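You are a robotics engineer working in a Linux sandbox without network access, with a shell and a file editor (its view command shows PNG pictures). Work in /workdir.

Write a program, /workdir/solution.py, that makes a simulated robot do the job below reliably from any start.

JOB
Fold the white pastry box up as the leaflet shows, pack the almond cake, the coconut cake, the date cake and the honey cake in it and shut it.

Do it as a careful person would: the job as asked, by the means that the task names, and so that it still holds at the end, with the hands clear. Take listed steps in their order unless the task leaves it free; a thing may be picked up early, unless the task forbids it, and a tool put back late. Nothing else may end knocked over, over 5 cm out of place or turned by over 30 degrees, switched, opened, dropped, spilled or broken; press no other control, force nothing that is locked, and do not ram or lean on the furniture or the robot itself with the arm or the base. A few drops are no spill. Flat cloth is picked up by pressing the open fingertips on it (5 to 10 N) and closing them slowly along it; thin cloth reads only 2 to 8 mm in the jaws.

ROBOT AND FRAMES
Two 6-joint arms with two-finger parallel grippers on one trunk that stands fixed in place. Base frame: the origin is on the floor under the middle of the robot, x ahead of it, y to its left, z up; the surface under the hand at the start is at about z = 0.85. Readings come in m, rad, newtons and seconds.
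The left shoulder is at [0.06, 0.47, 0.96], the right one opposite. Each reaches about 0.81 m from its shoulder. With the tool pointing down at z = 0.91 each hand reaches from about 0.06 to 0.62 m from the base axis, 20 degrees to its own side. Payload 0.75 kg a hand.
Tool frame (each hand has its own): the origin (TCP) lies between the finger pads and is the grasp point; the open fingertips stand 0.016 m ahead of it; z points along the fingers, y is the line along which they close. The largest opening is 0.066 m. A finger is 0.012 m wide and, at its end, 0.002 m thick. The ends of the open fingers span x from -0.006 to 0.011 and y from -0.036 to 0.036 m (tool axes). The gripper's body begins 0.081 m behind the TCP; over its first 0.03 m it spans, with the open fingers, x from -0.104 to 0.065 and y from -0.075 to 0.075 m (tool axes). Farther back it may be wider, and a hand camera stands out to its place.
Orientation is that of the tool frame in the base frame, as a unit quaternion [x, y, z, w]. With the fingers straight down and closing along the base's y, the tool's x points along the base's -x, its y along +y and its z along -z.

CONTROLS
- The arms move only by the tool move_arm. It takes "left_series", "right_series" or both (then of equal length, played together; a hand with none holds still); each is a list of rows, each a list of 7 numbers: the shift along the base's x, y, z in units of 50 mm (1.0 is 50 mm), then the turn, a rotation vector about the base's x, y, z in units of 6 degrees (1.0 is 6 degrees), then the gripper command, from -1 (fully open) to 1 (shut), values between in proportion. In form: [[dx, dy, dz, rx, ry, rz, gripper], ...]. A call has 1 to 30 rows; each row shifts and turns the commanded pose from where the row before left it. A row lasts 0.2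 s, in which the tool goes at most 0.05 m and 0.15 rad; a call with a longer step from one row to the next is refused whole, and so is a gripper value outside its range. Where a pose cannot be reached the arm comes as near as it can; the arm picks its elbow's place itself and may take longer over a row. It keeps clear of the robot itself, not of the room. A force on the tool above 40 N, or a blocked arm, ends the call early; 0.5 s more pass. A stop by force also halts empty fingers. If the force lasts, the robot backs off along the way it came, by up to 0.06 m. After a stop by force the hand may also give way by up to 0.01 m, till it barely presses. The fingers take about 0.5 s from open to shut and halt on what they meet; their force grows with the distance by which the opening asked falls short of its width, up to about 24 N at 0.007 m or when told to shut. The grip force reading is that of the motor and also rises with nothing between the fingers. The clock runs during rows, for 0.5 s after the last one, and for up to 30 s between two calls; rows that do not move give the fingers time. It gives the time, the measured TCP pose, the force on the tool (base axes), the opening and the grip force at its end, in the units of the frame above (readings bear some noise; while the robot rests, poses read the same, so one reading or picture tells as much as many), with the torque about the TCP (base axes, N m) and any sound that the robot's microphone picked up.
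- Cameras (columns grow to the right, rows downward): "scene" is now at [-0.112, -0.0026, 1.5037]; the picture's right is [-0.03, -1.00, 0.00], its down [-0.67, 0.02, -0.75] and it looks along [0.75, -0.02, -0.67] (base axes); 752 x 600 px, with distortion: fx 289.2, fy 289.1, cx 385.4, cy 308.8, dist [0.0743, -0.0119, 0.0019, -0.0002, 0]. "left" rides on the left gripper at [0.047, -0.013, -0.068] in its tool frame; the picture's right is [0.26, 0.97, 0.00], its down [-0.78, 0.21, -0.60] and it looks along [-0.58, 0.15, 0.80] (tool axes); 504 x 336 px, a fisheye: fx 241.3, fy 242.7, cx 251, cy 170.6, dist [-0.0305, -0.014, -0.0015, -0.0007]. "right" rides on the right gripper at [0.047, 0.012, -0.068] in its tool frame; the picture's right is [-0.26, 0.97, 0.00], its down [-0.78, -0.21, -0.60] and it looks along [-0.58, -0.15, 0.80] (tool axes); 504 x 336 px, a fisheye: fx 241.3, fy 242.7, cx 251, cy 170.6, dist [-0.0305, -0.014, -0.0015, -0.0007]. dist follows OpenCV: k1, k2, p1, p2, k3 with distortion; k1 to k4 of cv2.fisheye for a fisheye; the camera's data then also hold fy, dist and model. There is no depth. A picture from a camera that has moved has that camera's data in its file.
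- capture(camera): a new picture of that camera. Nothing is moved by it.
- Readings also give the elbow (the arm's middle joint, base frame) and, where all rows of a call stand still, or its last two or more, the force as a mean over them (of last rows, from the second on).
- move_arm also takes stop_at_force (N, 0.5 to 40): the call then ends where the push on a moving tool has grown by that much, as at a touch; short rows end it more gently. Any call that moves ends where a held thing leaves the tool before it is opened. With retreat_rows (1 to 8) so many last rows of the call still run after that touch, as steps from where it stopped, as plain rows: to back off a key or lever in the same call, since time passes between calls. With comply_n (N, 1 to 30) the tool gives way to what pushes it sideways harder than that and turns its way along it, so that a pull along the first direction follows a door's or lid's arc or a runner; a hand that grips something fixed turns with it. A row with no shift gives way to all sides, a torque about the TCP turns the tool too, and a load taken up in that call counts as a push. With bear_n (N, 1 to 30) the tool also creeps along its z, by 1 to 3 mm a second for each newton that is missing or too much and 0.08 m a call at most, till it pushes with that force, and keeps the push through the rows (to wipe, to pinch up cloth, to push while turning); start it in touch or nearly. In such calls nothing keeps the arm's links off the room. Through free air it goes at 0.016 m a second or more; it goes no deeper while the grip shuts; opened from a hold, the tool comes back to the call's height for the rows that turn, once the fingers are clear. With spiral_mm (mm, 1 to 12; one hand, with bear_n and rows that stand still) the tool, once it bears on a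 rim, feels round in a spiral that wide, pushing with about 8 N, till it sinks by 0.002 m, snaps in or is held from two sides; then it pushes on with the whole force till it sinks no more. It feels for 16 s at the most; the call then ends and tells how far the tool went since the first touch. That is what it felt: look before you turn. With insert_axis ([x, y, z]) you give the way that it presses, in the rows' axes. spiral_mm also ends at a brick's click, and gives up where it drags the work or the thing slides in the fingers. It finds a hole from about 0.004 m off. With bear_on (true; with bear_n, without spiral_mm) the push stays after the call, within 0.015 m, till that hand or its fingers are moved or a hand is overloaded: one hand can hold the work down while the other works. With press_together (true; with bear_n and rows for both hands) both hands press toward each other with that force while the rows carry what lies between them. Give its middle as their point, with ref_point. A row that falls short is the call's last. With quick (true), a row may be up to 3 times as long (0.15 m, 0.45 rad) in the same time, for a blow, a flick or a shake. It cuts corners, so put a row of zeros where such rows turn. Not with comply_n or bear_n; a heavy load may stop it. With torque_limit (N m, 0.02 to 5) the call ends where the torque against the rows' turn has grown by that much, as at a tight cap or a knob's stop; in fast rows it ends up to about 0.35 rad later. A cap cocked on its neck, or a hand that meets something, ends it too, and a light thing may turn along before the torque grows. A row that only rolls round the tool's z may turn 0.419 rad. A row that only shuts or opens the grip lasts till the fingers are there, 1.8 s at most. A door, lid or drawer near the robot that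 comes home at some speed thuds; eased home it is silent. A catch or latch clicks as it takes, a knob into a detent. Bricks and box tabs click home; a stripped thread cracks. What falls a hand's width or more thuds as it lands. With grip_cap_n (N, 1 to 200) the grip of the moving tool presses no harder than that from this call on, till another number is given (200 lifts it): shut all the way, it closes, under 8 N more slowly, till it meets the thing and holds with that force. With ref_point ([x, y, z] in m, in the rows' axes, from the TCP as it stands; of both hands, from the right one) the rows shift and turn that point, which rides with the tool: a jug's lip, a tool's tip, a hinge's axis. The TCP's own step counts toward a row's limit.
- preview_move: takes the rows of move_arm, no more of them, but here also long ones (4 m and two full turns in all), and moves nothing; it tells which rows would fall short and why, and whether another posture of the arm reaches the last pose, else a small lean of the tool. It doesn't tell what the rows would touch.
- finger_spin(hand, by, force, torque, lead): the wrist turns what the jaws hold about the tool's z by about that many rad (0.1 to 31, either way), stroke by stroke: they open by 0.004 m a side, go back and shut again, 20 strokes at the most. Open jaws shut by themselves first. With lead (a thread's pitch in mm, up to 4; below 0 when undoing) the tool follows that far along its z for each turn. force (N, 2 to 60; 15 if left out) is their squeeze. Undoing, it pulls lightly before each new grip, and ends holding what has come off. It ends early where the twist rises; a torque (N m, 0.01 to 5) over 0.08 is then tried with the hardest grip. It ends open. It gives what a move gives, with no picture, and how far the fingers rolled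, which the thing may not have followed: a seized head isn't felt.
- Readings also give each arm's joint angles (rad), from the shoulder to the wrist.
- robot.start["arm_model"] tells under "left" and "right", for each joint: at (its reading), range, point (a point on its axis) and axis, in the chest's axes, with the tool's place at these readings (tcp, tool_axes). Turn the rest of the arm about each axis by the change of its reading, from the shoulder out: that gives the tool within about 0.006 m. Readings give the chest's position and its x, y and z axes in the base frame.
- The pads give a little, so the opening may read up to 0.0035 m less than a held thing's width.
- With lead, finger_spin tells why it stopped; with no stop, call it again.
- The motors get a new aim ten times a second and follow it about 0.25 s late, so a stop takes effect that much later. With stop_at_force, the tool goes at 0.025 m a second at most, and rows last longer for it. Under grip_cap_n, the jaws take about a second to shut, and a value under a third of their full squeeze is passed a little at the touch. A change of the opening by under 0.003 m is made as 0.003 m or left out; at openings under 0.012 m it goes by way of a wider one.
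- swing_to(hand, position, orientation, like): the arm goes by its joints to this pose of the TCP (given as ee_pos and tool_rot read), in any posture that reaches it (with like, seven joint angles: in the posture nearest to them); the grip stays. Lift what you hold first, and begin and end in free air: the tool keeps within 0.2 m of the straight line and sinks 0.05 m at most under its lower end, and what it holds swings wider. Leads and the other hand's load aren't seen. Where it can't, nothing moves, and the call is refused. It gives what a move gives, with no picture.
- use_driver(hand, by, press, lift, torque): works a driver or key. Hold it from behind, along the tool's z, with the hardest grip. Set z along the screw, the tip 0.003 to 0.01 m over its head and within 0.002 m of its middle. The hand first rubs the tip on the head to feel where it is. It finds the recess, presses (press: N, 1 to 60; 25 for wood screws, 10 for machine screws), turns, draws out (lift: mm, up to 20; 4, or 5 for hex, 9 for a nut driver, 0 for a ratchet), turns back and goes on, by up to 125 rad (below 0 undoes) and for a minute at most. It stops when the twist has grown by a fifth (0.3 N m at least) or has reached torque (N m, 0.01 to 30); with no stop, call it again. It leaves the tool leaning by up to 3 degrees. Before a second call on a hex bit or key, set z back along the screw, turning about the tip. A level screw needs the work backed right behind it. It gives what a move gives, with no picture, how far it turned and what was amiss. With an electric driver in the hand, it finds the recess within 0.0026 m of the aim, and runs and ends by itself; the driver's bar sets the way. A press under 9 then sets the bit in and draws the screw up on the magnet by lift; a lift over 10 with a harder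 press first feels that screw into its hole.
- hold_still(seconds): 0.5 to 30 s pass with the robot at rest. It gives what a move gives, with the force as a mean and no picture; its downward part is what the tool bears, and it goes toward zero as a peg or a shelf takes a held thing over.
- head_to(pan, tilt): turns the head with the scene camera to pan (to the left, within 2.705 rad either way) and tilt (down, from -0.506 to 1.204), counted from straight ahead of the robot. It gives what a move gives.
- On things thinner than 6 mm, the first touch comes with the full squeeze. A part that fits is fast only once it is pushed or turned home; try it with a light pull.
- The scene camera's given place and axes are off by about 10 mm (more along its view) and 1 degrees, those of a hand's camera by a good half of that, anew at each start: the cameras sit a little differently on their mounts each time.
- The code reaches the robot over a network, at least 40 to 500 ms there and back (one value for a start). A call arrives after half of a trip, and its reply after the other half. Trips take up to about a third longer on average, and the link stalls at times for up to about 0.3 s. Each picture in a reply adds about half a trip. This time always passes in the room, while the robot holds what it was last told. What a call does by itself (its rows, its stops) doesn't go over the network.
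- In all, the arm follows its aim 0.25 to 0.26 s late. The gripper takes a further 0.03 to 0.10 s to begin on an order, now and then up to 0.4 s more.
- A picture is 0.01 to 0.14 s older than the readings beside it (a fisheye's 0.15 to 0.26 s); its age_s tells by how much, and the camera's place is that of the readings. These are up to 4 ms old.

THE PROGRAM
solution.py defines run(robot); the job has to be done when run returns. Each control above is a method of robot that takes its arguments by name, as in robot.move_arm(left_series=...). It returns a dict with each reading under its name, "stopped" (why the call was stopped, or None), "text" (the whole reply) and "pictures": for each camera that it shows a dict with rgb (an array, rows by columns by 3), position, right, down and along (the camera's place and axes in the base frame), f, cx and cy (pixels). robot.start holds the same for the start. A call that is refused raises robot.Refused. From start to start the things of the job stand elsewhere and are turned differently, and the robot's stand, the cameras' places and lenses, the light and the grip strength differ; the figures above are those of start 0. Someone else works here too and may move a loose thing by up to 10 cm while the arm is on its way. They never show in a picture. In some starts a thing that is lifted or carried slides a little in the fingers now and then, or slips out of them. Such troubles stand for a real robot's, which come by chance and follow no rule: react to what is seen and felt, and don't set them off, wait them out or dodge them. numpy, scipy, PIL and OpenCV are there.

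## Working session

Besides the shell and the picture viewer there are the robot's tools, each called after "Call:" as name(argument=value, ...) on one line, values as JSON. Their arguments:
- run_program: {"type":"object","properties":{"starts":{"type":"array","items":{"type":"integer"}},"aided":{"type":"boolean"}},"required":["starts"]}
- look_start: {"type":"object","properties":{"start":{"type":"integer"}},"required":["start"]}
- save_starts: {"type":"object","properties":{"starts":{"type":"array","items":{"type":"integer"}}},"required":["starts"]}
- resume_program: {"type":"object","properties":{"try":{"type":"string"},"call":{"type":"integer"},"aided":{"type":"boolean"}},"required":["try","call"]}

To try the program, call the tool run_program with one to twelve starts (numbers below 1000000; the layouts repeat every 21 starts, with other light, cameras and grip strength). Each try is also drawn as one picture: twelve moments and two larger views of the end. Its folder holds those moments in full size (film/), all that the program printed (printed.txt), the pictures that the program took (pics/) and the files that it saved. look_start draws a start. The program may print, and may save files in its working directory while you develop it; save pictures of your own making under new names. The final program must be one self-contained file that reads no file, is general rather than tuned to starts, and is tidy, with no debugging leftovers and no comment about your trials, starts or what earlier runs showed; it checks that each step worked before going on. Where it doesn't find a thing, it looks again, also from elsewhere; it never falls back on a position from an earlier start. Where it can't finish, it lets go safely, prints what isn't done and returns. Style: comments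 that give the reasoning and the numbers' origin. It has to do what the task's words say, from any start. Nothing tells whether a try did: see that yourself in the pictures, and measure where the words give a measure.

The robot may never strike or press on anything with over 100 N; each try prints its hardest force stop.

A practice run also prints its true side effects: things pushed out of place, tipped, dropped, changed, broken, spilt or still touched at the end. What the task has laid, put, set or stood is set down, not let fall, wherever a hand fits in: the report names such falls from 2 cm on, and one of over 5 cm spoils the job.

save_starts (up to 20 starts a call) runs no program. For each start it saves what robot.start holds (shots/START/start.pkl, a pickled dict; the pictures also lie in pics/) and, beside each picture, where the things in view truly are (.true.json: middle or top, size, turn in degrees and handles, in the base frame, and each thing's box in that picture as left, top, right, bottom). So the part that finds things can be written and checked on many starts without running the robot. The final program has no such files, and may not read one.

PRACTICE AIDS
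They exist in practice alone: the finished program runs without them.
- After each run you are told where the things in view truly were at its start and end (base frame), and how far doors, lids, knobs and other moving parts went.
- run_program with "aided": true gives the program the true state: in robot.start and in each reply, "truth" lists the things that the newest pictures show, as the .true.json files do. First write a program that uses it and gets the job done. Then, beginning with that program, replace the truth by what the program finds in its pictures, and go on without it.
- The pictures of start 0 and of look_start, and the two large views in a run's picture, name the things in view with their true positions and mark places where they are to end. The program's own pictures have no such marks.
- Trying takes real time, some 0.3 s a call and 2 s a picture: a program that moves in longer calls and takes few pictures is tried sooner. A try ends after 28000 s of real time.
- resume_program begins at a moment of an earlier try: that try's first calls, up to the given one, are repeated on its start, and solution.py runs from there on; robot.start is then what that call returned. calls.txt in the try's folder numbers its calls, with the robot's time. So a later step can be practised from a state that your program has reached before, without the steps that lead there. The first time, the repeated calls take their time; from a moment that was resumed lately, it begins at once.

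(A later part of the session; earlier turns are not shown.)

Call:
run_program(starts=[0,21,42,63,84], aided=true)

```text
start 0: the program ran to its end; ended at 37 s after 26 calls; force stops 0; side effects: none; picture: runs/010_start0/film.png
truly, at the start (base frame, m): white pastry box middle [0.41, 0.189, 0.851], turned -94.0 degrees; almond cake middle [0.371, -0.217, 0.864], turned -14.0 degrees; white pastry box inside top [0.412, 0.189, 0.853], turned -94.0 degrees; coconut cake middle [0.443, -0.173, 0.864], turned -104.0 degrees; date cake middle [0.327, -0.145, 0.863], turned -104.0 degrees; honey cake middle [0.399, -0.101, 0.863], turned -14.0 degrees; white pastry box right front ear middle [0.301, 0.088, 0.851], turned to -0.0 degrees (shut 90.0, open 0.0); cake salver middle [0.385, -0.159, 0.853], turned -59.0 degrees; white pastry box wall top middle [0.285, 0.198, 0.851], turned to -0.0 degrees (shut 90.0, open 0.0); white pastry box inner wall middle [0.26, 0.2, 0.851], turned to -0.0 degrees (shut 90.0, open 0.0); white pastry box front wall middle [0.311, 0.196, 0.851], turned to -0.0 degrees (shut 90.0, open 0.0); white pastry box right side middle [0.402, 0.08, 0.851], turned to 0.0 degrees (shut 90.0, open 0.0); white pastry box left front ear middle [0.316, 0.305, 0.851], turned to -0.0 degrees (shut 90.0, open 0.0); white pastry box right back ear middle [0.5, 0.073, 0.851], turned to 0.0 degrees (shut 90.0, open 0.0); white pastry box left side middle [0.418, 0.298, 0.851], turned to 0.0 degrees (shut 90.0, open 0.0); white pastry box back wall middle [0.509, 0.182, 0.851], turned to -0.0 degrees (shut 90.0, open 0.0)
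truly, at the end (base frame, m): white pastry box middle [0.408, 0.188, 0.852], turned -94.0 degrees; white pastry box inside top [0.409, 0.188, 0.853], turned -94.0 degrees; date cake middle [0.327, -0.145, 0.863], turned -104.0 degrees; honey cake middle [0.399, -0.101, 0.863], turned -14.0 degrees; white pastry box right side middle [0.4, 0.079, 0.852], turned to 0.0 degrees (shut 90.0, open 0.0); white pastry box back wall middle [0.507, 0.181, 0.852], turned to -0.0 degrees (shut 90.0, open 0.0); white pastry box front wall middle [0.309, 0.195, 0.852], turned to 0.0 degrees (shut 90.0, open 0.0); white pastry box left side middle [0.415, 0.297, 0.852], turned to 0.4 degrees (shut 90.0, open 0.0); white pastry box wall top middle [0.283, 0.197, 0.852], turned to -0.0 degrees (shut 90.0, open 0.0); white pastry box right back ear middle [0.498, 0.073, 0.852], turned to 0.1 degrees (shut 90.0, open 0.0); white pastry box right front ear middle [0.298, 0.087, 0.852], turned to 0.0 degrees (shut 90.0, open 0.0); white pastry box left back ear middle [0.514, 0.29, 0.852], turned to 0.1 degrees (shut 90.0, open 0.0); white pastry box left front ear middle [0.314, 0.304, 0.852], turned to 0.0 degrees (shut 90.0, open 0.0); white pastry box inner wall middle [0.257, 0.199, 0.852], turned to -0.0 degrees (shut 90.0, open 0.0); white pastry box lid middle [0.6, 0.174, 0.852], turned to 0.0 degrees (shut 90.0, open 0.0); white pastry box right lid wing middle [0.596, 0.075, 0.852], turned to 0.0 degrees (shut 90.0, open 0.0)
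truly, parts that move: white pastry box right front ear turns from 90 (shut) to 0 (open) degrees: -0 at the start, -0 to -0 on the way, 0 at the end; white pastry box wall top turns from 90 (shut) to 0 (open) degrees: -0 at the start, -0 to -0 on the way, -0 at the end; white pastry box inner wall turns from 90 (shut) to 0 (open) degrees: -0 at the start, -0 to -0 on the way, -0 at the end; white pastry box front wall turns from 90 (shut) to 0 (open) degrees: -0 at the start, -0 to -0 on the way, 0 at the end; white pastry box right side turns from 90 (shut) to 0 (open) degrees: 0 at the start, 0 to 0 on the way, 0 at the end; white pastry box left front ear turns from 90 (shut) to 0 (open) degrees: -0 at the start, -0 to -0 on the way, 0 at the end; white pastry box right back ear turns from 90 (shut) to 0 (open) degrees: 0 at the start, 0 to 0.1 on the way, 0.1 at the end; white pastry box left side turns from 90 (shut) to 0 (open) degrees: 0 at the start, 0 to 0.4 on the way, 0.4 at the end

start 21: the program ran to its end; ended at 33 s after 26 calls; force stops 0; side effects: none; picture: runs/010_start21/film.png
truly, at the start (base frame, m): white pastry box middle [0.41, 0.189, 0.851], turned -94.0 degrees; almond cake middle [0.371, -0.217, 0.864], turned -14.0 degrees; white pastry box inside top [0.412, 0.189, 0.853], turned -94.0 degrees; coconut cake middle [0.443, -0.173, 0.864], turned -104.0 degrees; date cake middle [0.327, -0.145, 0.863], turned -104.0 degrees; honey cake middle [0.399, -0.101, 0.863], turned -14.0 degrees; cake salver middle [0.385, -0.159, 0.853], turned -59.0 degrees; white pastry box right front ear middle [0.301, 0.088, 0.851], turned to -0.0 degrees (shut 90.0, open 0.0); white pastry box wall top middle [0.285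, 0.198, 0.851], turned to -0.0 degrees (shut 90.0, open 0.0); white pastry box inner wall middle [0.26, 0.2, 0.851], turned to -0.0 degrees (shut 90.0, open 0.0); white pastry box front wall middle [0.311, 0.196, 0.851], turned to -0.0 degrees (shut 90.0, open 0.0); white pastry box right side middle [0.402, 0.08, 0.851], turned to 0.0 degrees (shut 90.0, open 0.0); white pastry box left front ear middle [0.316, 0.305, 0.851], turned to -0.0 degrees (shut 90.0, open 0.0); white pastry box right back ear middle [0.5, 0.073, 0.851], turned to 0.0 degrees (shut 90.0, open 0.0); white pastry box left side middle [0.418, 0.298, 0.851], turned to 0.0 degrees (shut 90.0, open 0.0); white pastry box back wall middle [0.509, 0.182, 0.851], turned to -0.0 degrees (shut 90.0, open 0.0)
truly, at the end (base frame, m): white pastry box middle [0.41, 0.187, 0.852], turned -94.0 degrees; almond cake middle [0.371, -0.217, 0.864], turned -14.0 degrees; white pastry box inside top [0.411, 0.187, 0.853], turned -94.0 degrees; coconut cake middle [0.443, -0.173, 0.864], turned -104.0 degrees; date cake middle [0.327, -0.145, 0.863], turned -104.0 degrees; honey cake middle [0.399, -0.101, 0.863], turned -14.0 degrees; white pastry box right side middle [0.402, 0.078, 0.852], turned to 0.1 degrees (shut 90.0, open 0.0); white pastry box left side middle [0.417, 0.296, 0.852], turned to 0.5 degrees (shut 90.0, open 0.0); white pastry box back wall middle [0.509, 0.18, 0.852], turned to -0.0 degrees (shut 90.0, open 0.0); white pastry box front wall middle [0.311, 0.193, 0.852], turned to 0.3 degrees (shut 90.0, open 0.0); white pastry box right back ear middle [0.501, 0.071, 0.852], turned to 0.4 degrees (shut 90.0, open 0.0); white pastry box wall top middle [0.285, 0.195, 0.852], turned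 to -0.0 degrees (shut 90.0, open 0.0); white pastry box right front ear middle [0.301, 0.085, 0.852], turned to 0.2 degrees (shut 90.0, open 0.0); white pastry box left back ear middle [0.516, 0.289, 0.852], turned to 0.1 degrees (shut 90.0, open 0.0); white pastry box left front ear middle [0.316, 0.302, 0.852], turned to 0.4 degrees (shut 90.0, open 0.0); white pastry box inner wall middle [0.259, 0.197, 0.852], turned to -0.0 degrees (shut 90.0, open 0.0)
truly, parts that move: white pastry box right front ear turns from 90 (shut) to 0 (open) degrees: -0 at the start, -0 to 0.2 on the way, 0.2 at the end; white pastry box wall top turns from 90 (shut) to 0 (open) degrees: -0 at the start, -0 to -0 on the way, -0 at the end; white pastry box inner wall turns from 90 (shut) to 0 (open) degrees: -0 at the start, -0 to -0 on the way, -0 at the end; white pastry box front wall turns from 90 (shut) to 0 (open) degrees: -0 at the start, -0 to 0.3 on the way, 0.3 at the end; white pastry box right side turns from 90 (shut) to 0 (open) degrees: 0 at the start, 0 to 0.1 on the way, 0.1 at the end; white pastry box left front ear turns from 90 (shut) to 0 (open) degrees: -0 at the start, -0 to 0.4 on the way, 0.4 at the end; white pastry box right back ear turns from 90 (shut) to 0 (open) degrees: 0 at the start, 0 to 0.5 on the way, 0.4 at the end; white pastry box left side turns from 90 (shut) to 0 (open) degrees: 0 at the start, 0 to 9 on the way, 0.5 at the end

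start 42: the program ran to its end; ended at 31 s after 23 calls; force stops 0; side effects: none; picture: runs/010_start42/film.png
truly, at the start (base frame, m): white pastry box middle [0.41, 0.189, 0.851], turned -94.0 degrees; almond cake middle [0.371, -0.217, 0.864], turned -14.0 degrees; white pastry box inside top [0.412, 0.189, 0.853], turned -94.0 degrees; coconut cake middle [0.443, -0.173, 0.864], turned -104.0 degrees; date cake middle [0.327, -0.145, 0.863], turned -104.0 degrees; honey cake middle [0.399, -0.101, 0.863], turned -14.0 degrees; white pastry box right front ear middle [0.301, 0.088, 0.851], turned to -0.0 degrees (shut 90.0, open 0.0); cake salver middle [0.385, -0.159, 0.853], turned -59.0 degrees; white pastry box wall top middle [0.285, 0.198, 0.851], turned to -0.0 degrees (shut 90.0, open 0.0); white pastry box inner wall middle [0.26, 0.2, 0.851], turned to -0.0 degrees (shut 90.0, open 0.0); white pastry box front wall middle [0.311, 0.196, 0.851], turned to -0.0 degrees (shut 90.0, open 0.0); white pastry box right side middle [0.402, 0.08, 0.851], turned to 0.0 degrees (shut 90.0, open 0.0); white pastry box left front ear middle [0.316, 0.305, 0.851], turned to -0.0 degrees (shut 90.0, open 0.0); white pastry box right back ear middle [0.5, 0.073, 0.851], turned to 0.0 degrees (shut 90.0, open 0.0); white pastry box left side middle [0.418, 0.298, 0.851], turned to 0.0 degrees (shut 90.0, open 0.0); white pastry box back wall middle [0.509, 0.182, 0.851], turned to -0.0 degrees (shut 90.0, open 0.0)
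truly, at the end (base frame, m): white pastry box middle [0.408, 0.186, 0.852], turned -94.0 degrees; almond cake middle [0.371, -0.217, 0.864], turned -14.0 degrees; white pastry box inside top [0.41, 0.185, 0.853], turned -94.0 degrees; date cake middle [0.327, -0.145, 0.863], turned -104.0 degrees; honey cake middle [0.399, -0.101, 0.863], turned -14.0 degrees; white pastry box right side middle [0.401, 0.077, 0.852], turned to 0.0 degrees (shut 90.0, open 0.0); white pastry box back wall middle [0.507, 0.179, 0.852], turned to -0.0 degrees (shut 90.0, open 0.0); white pastry box front wall middle [0.309, 0.192, 0.852], turned to 0.0 degrees (shut 90.0, open 0.0); white pastry box left side middle [0.415, 0.295, 0.852], turned to 0.7 degrees (shut 90.0, open 0.0); white pastry box right back ear middle [0.499, 0.07, 0.852], turned to 0.0 degrees (shut 90.0, open 0.0); white pastry box wall top middle [0.283, 0.194, 0.852], turned to -0.0 degrees (shut 90.0, open 0.0); white pastry box right front ear middle [0.299, 0.084, 0.852], turned to 0.0 degrees (shut 90.0, open 0.0); white pastry box left back ear middle [0.514, 0.288, 0.852], turned to 0.0 degrees (shut 90.0, open 0.0); white pastry box left front ear middle [0.314, 0.301, 0.852], turned to 0.0 degrees (shut 90.0, open 0.0); white pastry box inner wall middle [0.258, 0.196, 0.852], turned to -0.0 degrees (shut 90.0, open 0.0); white pastry box lid middle [0.601, 0.172, 0.852], turned to 0.0 degrees (shut 90.0, open 0.0)
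truly, parts that move: white pastry box right front ear turns from 90 (shut) to 0 (open) degrees: -0 at the start, -0 to -0 on the way, 0 at the end; white pastry box wall top turns from 90 (shut) to 0 (open) degrees: -0 at the start, -0 to -0 on the way, -0 at the end; white pastry box inner wall turns from 90 (shut) to 0 (open) degrees: -0 at the start, -0 to -0 on the way, -0 at the end; white pastry box front wall turns from 90 (shut) to 0 (open) degrees: -0 at the start, -0 to -0 on the way, 0 at the end; white pastry box right side turns from 90 (shut) to 0 (open) degrees: 0 at the start, 0 to 0 on the way, 0 at the end; white pastry box left front ear turns from 90 (shut) to 0 (open) degrees: -0 at the start, -0 to -0 on the way, 0 at the end; white pastry box right back ear turns from 90 (shut) to 0 (open) degrees: 0 at the start, 0 to 0 on the way, 0 at the end; white pastry box left side turns from 90 (shut) to 0 (open) degrees: 0 at the start, 0 to 3 on the way, 0.7 at the end

start 63: the program ran to its end; ended at 37 s after 23 calls; force stops 0; side effects: none; picture: runs/010_start63/film.png
truly, at the start (base frame, m): white pastry box middle [0.41, 0.189, 0.851], turned -94.0 degrees; almond cake middle [0.371, -0.217, 0.864], turned -14.0 degrees; white pastry box inside top [0.412, 0.189, 0.853], turned -94.0 degrees; coconut cake middle [0.443, -0.173, 0.864], turned -104.0 degrees; date cake middle [0.327, -0.145, 0.863], turned -104.0 degrees; honey cake middle [0.399, -0.101, 0.863], turned -14.0 degrees; white pastry box right front ear middle [0.301, 0.088, 0.851], turned to -0.0 degrees (shut 90.0, open 0.0); white pastry box front wall middle [0.311, 0.196, 0.851], turned to -0.0 degrees (shut 90.0, open 0.0); white pastry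 box wall top middle [0.285, 0.198, 0.851], turned to -0.0 degrees (shut 90.0, open 0.0); white pastry box inner wall middle [0.26, 0.2, 0.851], turned to -0.0 degrees (shut 90.0, open 0.0); white pastry box right side middle [0.402, 0.08, 0.851], turned to 0.0 degrees (shut 90.0, open 0.0); white pastry box left front ear middle [0.316, 0.305, 0.851], turned to -0.0 degrees (shut 90.0, open 0.0); white pastry box left side middle [0.418, 0.298, 0.851], turned to 0.0 degrees (shut 90.0, open 0.0); white pastry box right back ear middle [0.5, 0.073, 0.851], turned to 0.0 degrees (shut 90.0, open 0.0); white pastry box back wall middle [0.509, 0.182, 0.851], turned to -0.0 degrees (shut 90.0, open 0.0); cake salver middle [0.385, -0.159, 0.853], turned -59.0 degrees
truly, at the end (base frame, m): white pastry box middle [0.408, 0.186, 0.851], turned -94.0 degrees; almond cake middle [0.371, -0.217, 0.864], turned -14.0 degrees; white pastry box inside top [0.41, 0.186, 0.853], turned -94.0 degrees; date cake middle [0.327, -0.145, 0.863], turned -104.0 degrees; honey cake middle [0.399, -0.101, 0.863], turned -14.0 degrees; white pastry box right side middle [0.4, 0.077, 0.852], turned to 0.2 degrees (shut 90.0, open 0.0); white pastry box left side middle [0.416, 0.295, 0.853], turned to 4.1 degrees (shut 90.0, open 0.0); white pastry box back wall middle [0.507, 0.179, 0.851], turned to 0.0 degrees (shut 90.0, open 0.0); white pastry box front wall middle [0.309, 0.193, 0.852], turned to 0.0 degrees (shut 90.0, open 0.0); white pastry box right back ear middle [0.499, 0.071, 0.852], turned to 0.0 degrees (shut 90.0, open 0.0); white pastry box wall top middle [0.283, 0.195, 0.852], turned to -0.0 degrees (shut 90.0, open 0.0); white pastry box right front ear middle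 [0.299, 0.085, 0.852], turned to 0.0 degrees (shut 90.0, open 0.0); white pastry box left back ear middle [0.514, 0.288, 0.853], turned to 0.0 degrees (shut 90.0, open 0.0); white pastry box left front ear middle [0.314, 0.302, 0.853], turned to 0.0 degrees (shut 90.0, open 0.0); white pastry box inner wall middle [0.258, 0.197, 0.852], turned to -0.0 degrees (shut 90.0, open 0.0); white pastry box lid middle [0.601, 0.173, 0.851], turned to -0.0 degrees (shut 90.0, open 0.0)
truly, parts that move: white pastry box right front ear turns from 90 (shut) to 0 (open) degrees: -0 at the start, -0 to -0 on the way, 0 at the end; white pastry box front wall turns from 90 (shut) to 0 (open) degrees: -0 at the start, -0 to -0 on the way, 0 at the end; white pastry box wall top turns from 90 (shut) to 0 (open) degrees: -0 at the start, -0 to -0 on the way, -0 at the end; white pastry box inner wall turns from 90 (shut) to 0 (open) degrees: -0 at the start, -0 to -0 on the way, -0 at the end; white pastry box right side turns from 90 (shut) to 0 (open) degrees: 0 at the start, 0 to 0.2 on the way, 0.2 at the end; white pastry box left front ear turns from 90 (shut) to 0 (open) degrees: -0 at the start, -0 to -0 on the way, 0 at the end; white pastry box left side turns from 90 (shut) to 0 (open) degrees: 0 at the start, 0 to 17.1 on the way, 4.1 at the end; white pastry box right back ear turns from 90 (shut) to 0 (open) degrees: 0 at the start, 0 to 0 on the way, 0 at the end

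start 84: the program crashed; ended at 13 s after 11 calls; force stops 0; side effects: none; picture: runs/010_start84/film.png
truly, at the start (base frame, m): white pastry box middle [0.41, 0.189, 0.851], turned -94.0 degrees; almond cake middle [0.371, -0.217, 0.864], turned -14.0 degrees; white pastry box inside top [0.412, 0.189, 0.853], turned -94.0 degrees; coconut cake middle [0.443, -0.173, 0.864], turned -104.0 degrees; date cake middle [0.327, -0.145, 0.863], turned -104.0 degrees; honey cake middle [0.399, -0.101, 0.863], turned -14.0 degrees; white pastry box front wall middle [0.311, 0.196, 0.851], turned to -0.0 degrees (shut 90.0, open 0.0); white pastry box wall top middle [0.285, 0.198, 0.851], turned to -0.0 degrees (shut 90.0, open 0.0); cake salver middle [0.385, -0.159, 0.853], turned -59.0 degrees; white pastry box inner wall middle [0.26, 0.2, 0.851], turned to -0.0 degrees (shut 90.0, open 0.0); white pastry box right front ear middle [0.301, 0.088, 0.851], turned to -0.0 degrees (shut 90.0, open 0.0); white pastry box right side middle [0.402, 0.08, 0.851], turned to 0.0 degrees (shut 90.0, open 0.0); white pastry box left front ear middle [0.316, 0.305, 0.851], turned to -0.0 degrees (shut 90.0, open 0.0); white pastry box left side middle [0.418, 0.298, 0.851], turned to 0.0 degrees (shut 90.0, open 0.0); white pastry box back wall middle [0.509, 0.182, 0.851], turned to -0.0 degrees (shut 90.0, open 0.0); white pastry box right back ear middle [0.5, 0.073, 0.851], turned to 0.0 degrees (shut 90.0, open 0.0)
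truly, at the end (base frame, m): white pastry box middle [0.38, 0.149, 0.851], turned -92.0 degrees; almond cake middle [0.371, -0.217, 0.864], turned -14.0 degrees; white pastry box inside top [0.382, 0.149, 0.853], turned -92.0 degrees; coconut cake middle [0.443, -0.173, 0.864], turned -104.0 degrees; date cake middle [0.327, -0.145, 0.863], turned -104.0 degrees; honey cake middle [0.399, -0.101, 0.863], turned -14.0 degrees; white pastry box front wall middle [0.281, 0.152, 0.852], turned to 0.1 degrees (shut 90.0, open 0.0); white pastry box right side middle [0.376, 0.04, 0.852], turned to 0.3 degrees (shut 90.0, open 0.0); white pastry box back wall middle [0.479, 0.146, 0.852], turned to 0.0 degrees (shut 90.0, open 0.0); white pastry box wall top middle [0.255, 0.153, 0.852], turned to 0.0 degrees (shut 90.0, open 0.0); white pastry box left side middle [0.384, 0.258, 0.852], turned to 0.4 degrees (shut 90.0, open 0.0); white pastry box right front ear middle [0.275, 0.044, 0.852], turned to 0.0 degrees (shut 90.0, open 0.0); white pastry box inner wall middle [0.229, 0.154, 0.852], turned to 0.0 degrees (shut 90.0, open 0.0); white pastry box left front ear middle [0.282, 0.262, 0.852], turned to 0.1 degrees (shut 90.0, open 0.0); white pastry box right back ear middle [0.475, 0.037, 0.852], turned to 0.2 degrees (shut 90.0, open 0.0); white pastry box left back ear middle [0.482, 0.255, 0.852], turned to 0.3 degrees (shut 90.0, open 0.0)
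truly, parts that move: white pastry box front wall turns from 90 (shut) to 0 (open) degrees: -0 at the start, -0 to 0.1 on the way, 0.1 at the end; white pastry box wall top turns from 90 (shut) to 0 (open) degrees: -0 at the start, -0 to -0 on the way, 0 at the end; white pastry box inner wall turns from 90 (shut) to 0 (open) degrees: -0 at the start, -0 to -0 on the way, 0 at the end; white pastry box right front ear turns from 90 (shut) to 0 (open) degrees: -0 at the start, -0 to -0 on the way, 0 at the end; white pastry box right side turns from 90 (shut) to 0 (open) degrees: 0 at the start, 0 to 0.3 on the way, 0.3 at the end; white pastry box left front ear turns from 90 (shut) to 0 (open) degrees: -0 at the start, -0 to 0.1 on the way, 0.1 at the end; white pastry box left side turns from 90 (shut) to 0 (open) degrees: 0 at the start, 0 to 0.4 on the way, 0.4 at the end; white pastry box back wall turns from 90 (shut) to 0 (open) degrees: -0 at the start, -0 to -0 on the way, 0 at the end
Traceback (most recent call last):
  File "solution.py", line 761, in run
    try: work(robot)
         ~~~~^^^^^^^
  File "solution.py", line 843, in work
    H.go(L, Step(front(-0.182, 0.03), gap)); see(H, L); H.go(L, front(-0.178, -0.007), stride=0.01); say(H, "below", L); H.photo(L)
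    ~~~~^^^^^^^^^^^^^^^^^^^^^^^^^^^^^^^^^^^
  File "solution.py", line 701, in go
    return self.move({h: goals}, **options)
           ~~~~~~~~~^^^^^^^^^^^^^^^^^^^^^^^
  File "solution.py", line 683, in move
    self.arm[h].joints([step.T for step in steps[h]])
    ~~~~~~~~~~~~~~~~~~^^^^^^^^^^^^^^^^^^^^^^^^^^^^^^^
  File "solution.py", line 600, in joints
    raise Trouble(f"the {self.h} hand does not reach {np.round(T[:3, 3], 3)}")
<run_path>.Trouble: the left hand does not reach [0.232 0.17  0.905]
```

```bash
cd /workdir; for d in runs/010*; do echo == $d; grep -v "see " $d/out.txt; done
```

```text
== runs/010_start0
[8 t=8] over tip -104.9,-3.1,11.1 off -1.0,-3.1,1.2 F -2,-6,-0 op 68.3 gf 0.0 box 410,189,-94  
[9 t=10] in tip -97.6,-1.1,2.7 off -0.7,-1.1,0.8 F -3,-6,-0 op 68.3 gf 0.1 box 410,189,-94  
[10 t=12] pressed tip -98.4,-1.6,1.0 off -0.2,-1.6,-0.5 F 1,3,9 op 68.0 gf 0.1 box 410,189,-94  
[11 t=13] pinch tip -98.6,-1.6,0.9 off 0.6,-1.6,-0.6 F 2,3,8 op 66.2 gf 4.8 box 410,189,-94  
[12 t=14] lift 10 tip -98.5,-1.4,4.6 off 1.9,-1.4,-0.9 F -1,-5,6 op 60.8 gf 0.1 box 410,189,-94  
[13 t=16] lift 24 tip -96.7,-0.8,10.5 off 3.5,-0.8,-0.3 F -2,-4,7 op 57.3 gf 0.0 box 410,189,-94  
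[14 t=17] lift 50 tip -90.1,-0.2,19.2 off 6.5,-0.2,0.2 F -1,-3,8 op 49.6 gf 0.0 box 410,191,-94  
[16 t=19] opened tip -96.3,0.0,25.9 off 0.3,0.0,1.9 F -1,-1,-1 op 67.6 gf 0.1 box 410,191,-94  
[17 t=20] free tip -95.2,-1.0,71.0 off 1.4,-1.0,-3.0 F -1,0,-4 op 68.0 gf 0.1 box 410,191,-94  
[20 t=26] hold tip 19.7,0.9,2.2 off -0.3,0.9,-2.3 F -0,1,8 op 0.0 gf 17.2 box 410,191,-94  
[21 t=27] beside tip -134.4,-0.7,13.0 off -1.7,-0.7,-2.0 F -0,1,2 op 40.0 gf 0.0 box 410,191,-94  
[22 t=29] arc 45 tip -94.2,0.3,37.2 off -0.0,0.3,0.3 F 1,-0,-4 op 40.0 gf 0.0 box 410,191,-94  
[23 t=34] later box 410,191,-94  
[26 t=37] end box 408,188,-94  
== runs/010_start21
[8 t=7] over tip -105.2,-1.1,9.9 off -1.3,-1.1,-0.0 F -1,-5,-0 op 68.3 gf 0.1 box 410,189,-94  
[9 t=9] in tip -103.6,0.7,2.5 off -6.7,0.7,0.6 F -6,-6,4 op 68.3 gf 0.2 box 410,189,-94  
[10 t=10] pressed tip -103.5,0.9,2.1 off -5.2,0.9,0.6 F -2,1,15 op 67.9 gf 0.0 box 410,189,-94  
[11 t=11] pinch tip -100.6,0.9,2.5 off -1.8,0.9,1.0 F -0,2,13 op 61.9 gf 7.3 box 410,189,-94  
[12 t=12] lift 10 tip -100.5,1.0,6.1 off -0.6,1.0,0.7 F -3,-4,10 op 61.3 gf 4.8 box 410,189,-94 ls=9 
[13 t=14] lift 24 tip -94.2,0.2,9.9 off 5.5,0.2,-0.9 F -0,-3,7 op 42.5 gf 0.1 box 409,192,-94  
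[14 t=15] lift 50 tip -90.4,-2.7,12.2 off 5.7,-2.7,-6.8 F -2,-5,3 op 20.4 gf 0.1 box 407,199,-95  
[16 t=16] opened tip -99.9,0.9,27.1 off -3.7,0.9,3.2 F -3,-2,1 op 67.9 gf 0.1 box 411,190,-94  
[17 t=18] free tip -95.3,-1.5,71.3 off 0.8,-1.5,-2.6 F -0,-0,-4 op 68.3 gf 0.0 box 411,189,-94  
[20 t=23] hold tip 19.2,0.2,4.1 off -0.8,0.2,-0.4 F 5,-3,10 op 0.0 gf 20.3 box 411,189,-94  
[21 t=24] beside tip -134.1,1.2,13.6 off -1.4,1.2,-1.4 F -0,1,2 op 40.5 gf 0.1 box 411,189,-94  
[22 t=26] arc 45 tip -93.6,-1.8,34.8 off 0.6,-1.8,-2.1 F -1,-1,-3 op 40.5 gf 0.0 box 411,189,-94  
[23 t=31] later box 411,189,-94  
[26 t=33] end box 410,187,-94  
== runs/010_start42
[9 t=10] hold tip 20.8,0.5,2.0 off 0.8,0.5,-2.5 F -6,3,10 op 0.0 gf 25.7 box 410,189,-94  
[10 t=11] down tip -117.5,-0.6,3.7 off 0.8,-0.6,-0.2 F -0,2,8 op 40.4 gf 0.0 box 410,189,-94  
[11 t=13] in tip -110.4,-1.8,4.4 off 1.9,-1.8,0.5 F -6,-6,-0 op 41.1 gf 1.9 box 410,189,-94  
[13 t=15] arc 6 tip -110.0,-1.8,6.6 off 2.1,-1.8,-2.0 F -5,-0,-5 op 41.1 gf 2.1 box 410,189,-94 ls=3 
[14 t=16] arc 15 tip -101.5,-4.0,14.2 off 9.3,-4.0,-1.5 F 0,-0,-3 op 40.4 gf 0.0 box 410,189,-94  
[15 t=17] arc 27 tip -99.7,-3.5,23.6 off 7.7,-3.5,-1.0 F -1,-0,-3 op 40.4 gf 0.0 box 410,189,-94  
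[16 t=19] arc 40 tip -94.8,-3.3,31.2 off 6.9,-3.3,-2.0 F -0,-0,-4 op 40.4 gf 0.1 box 410,189,-94  
[18 t=21] under tip -93.7,1.0,37.6 off 0.5,1.0,0.6 F 0,2,2 op 40.4 gf 0.0 box 410,189,-94  
[19 t=22] arc 45 tip -92.2,-0.5,36.0 off 1.9,-0.5,-0.9 F -0,-1,-4 op 40.4 gf 0.0 box 410,189,-94  
[20 t=28] later box 410,189,-94  
[23 t=30] end box 408,186,-94  
== runs/010_start63
[9 t=13] hold tip 21.4,2.8,2.7 off 1.4,2.8,-1.8 F 2,-1,9 op 0.0 gf 20.0 box 410,189,-94  
[10 t=14] down tip -117.8,-0.8,8.7 off 2.0,-0.8,-0.8 F -1,1,5 op 40.1 gf 0.0 box 410,189,-94  
[11 t=16] in tip -111.5,-1.9,9.1 off 2.4,-1.9,-0.3 F -4,-3,-1 op 41.1 gf 1.0 box 410,189,-94  
[13 t=19] arc 6 tip -111.0,-2.5,12.6 off 2.6,-2.5,-1.6 F -5,-1,-5 op 41.1 gf 2.2 box 410,189,-94 ls=2 
[14 t=20] arc 15 tip -110.3,-2.6,17.8 off 2.1,-2.6,-3.4 F -3,0,-6 op 41.1 gf 1.9 box 410,189,-94 ls=9 
[15 t=22] arc 27 tip -108.8,-2.3,24.3 off 0.2,-2.3,-5.8 F -4,1,-9 op 41.1 gf 2.0 box 410,189,-94 ls=17 
[16 t=24] arc 40 tip -95.8,-3.8,37.5 off 7.4,-3.8,-1.2 F -0,-0,-3 op 40.5 gf 0.0 box 410,189,-94 ls=4 
[18 t=26] under tip -93.8,-0.1,36.9 off 0.4,-0.1,0.0 F 0,1,2 op 40.5 gf 0.1 box 410,189,-94 ls=4 
[19 t=28] arc 45 tip -91.9,-2.1,35.6 off 2.2,-2.1,-1.4 F -1,-1,-3 op 40.5 gf 0.0 box 410,189,-94 ls=4 
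[20 t=34] later box 410,189,-94 ls=4 
[23 t=36] end box 408,186,-94 ls=4 
== runs/010_start84
[9 t=9] down tip 0.4,-1.9,3.2 off 0.4,-1.9,0.4 F 1,2,14 op 68.2 gf 0.1 box 410,189,-94  
[10 t=12] dragged tip 47.1,-30.6,3.5 off -10.9,10.4,0.7 F -8,-1,10 op 67.3 gf 0.1 box 384,151,-92  
```

```bash
cd /workdir; ls; ls dev runs; wc -l dev/*.py; cat dev/mk.sh
```

```text
__pycache__
dev
pics
runs
shots
solution.py
start0
v
dev:
cam.py
dbg.py
errfit.py
fake.py
fr.py
fr2.py
fr3.py
fr4.py
leaf.py
lib.py
mk.sh
p1_geom.py
p2_box.py
p3_belief.py
p4_motion.py
pics.py
rect.py
rect2.py
t1.py
t2.py
t3.py
t4.py
t5.py
tips.py
x1.py
x2.py
x3.py
x4.py
xh.py

runs:
003_start0
004_start0
005_start0
006_start0
007_start0
008_start0
008_start5
009_start0
009_start21
009_start42
009_start63
009_start84
010_start0
010_start21
010_start42
010_start63
010_start84
   33 dev/cam.py
   61 dev/dbg.py
   30 dev/errfit.py
   32 dev/fake.py
   23 dev/fr.py
   28 dev/fr2.py
   50 dev/fr3.py
   26 dev/fr4.py
   11 dev/leaf.py
   21 dev/lib.py
  151 dev/p1_geom.py
  245 dev/p2_box.py
  151 dev/p3_belief.py
  154 dev/p4_motion.py
   17 dev/pics.py
   13 dev/rect.py
   54 dev/rect2.py
   33 dev/t1.py
   14 dev/t2.py
   57 dev/t3.py
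   18 dev/t4.py
   10 dev/t5.py
   21 dev/tips.py
   77 dev/x1.py
   36 dev/x2.py
   93 dev/x3.py
   77 dev/x4.py
   18 dev/xh.py
 1554 total
#!/bin/bash
cd /workdir; cat dev/p[0-4]_*.py dev/dbg.py "$@" > solution.py; python3 -m py_compile solution.py; date
```

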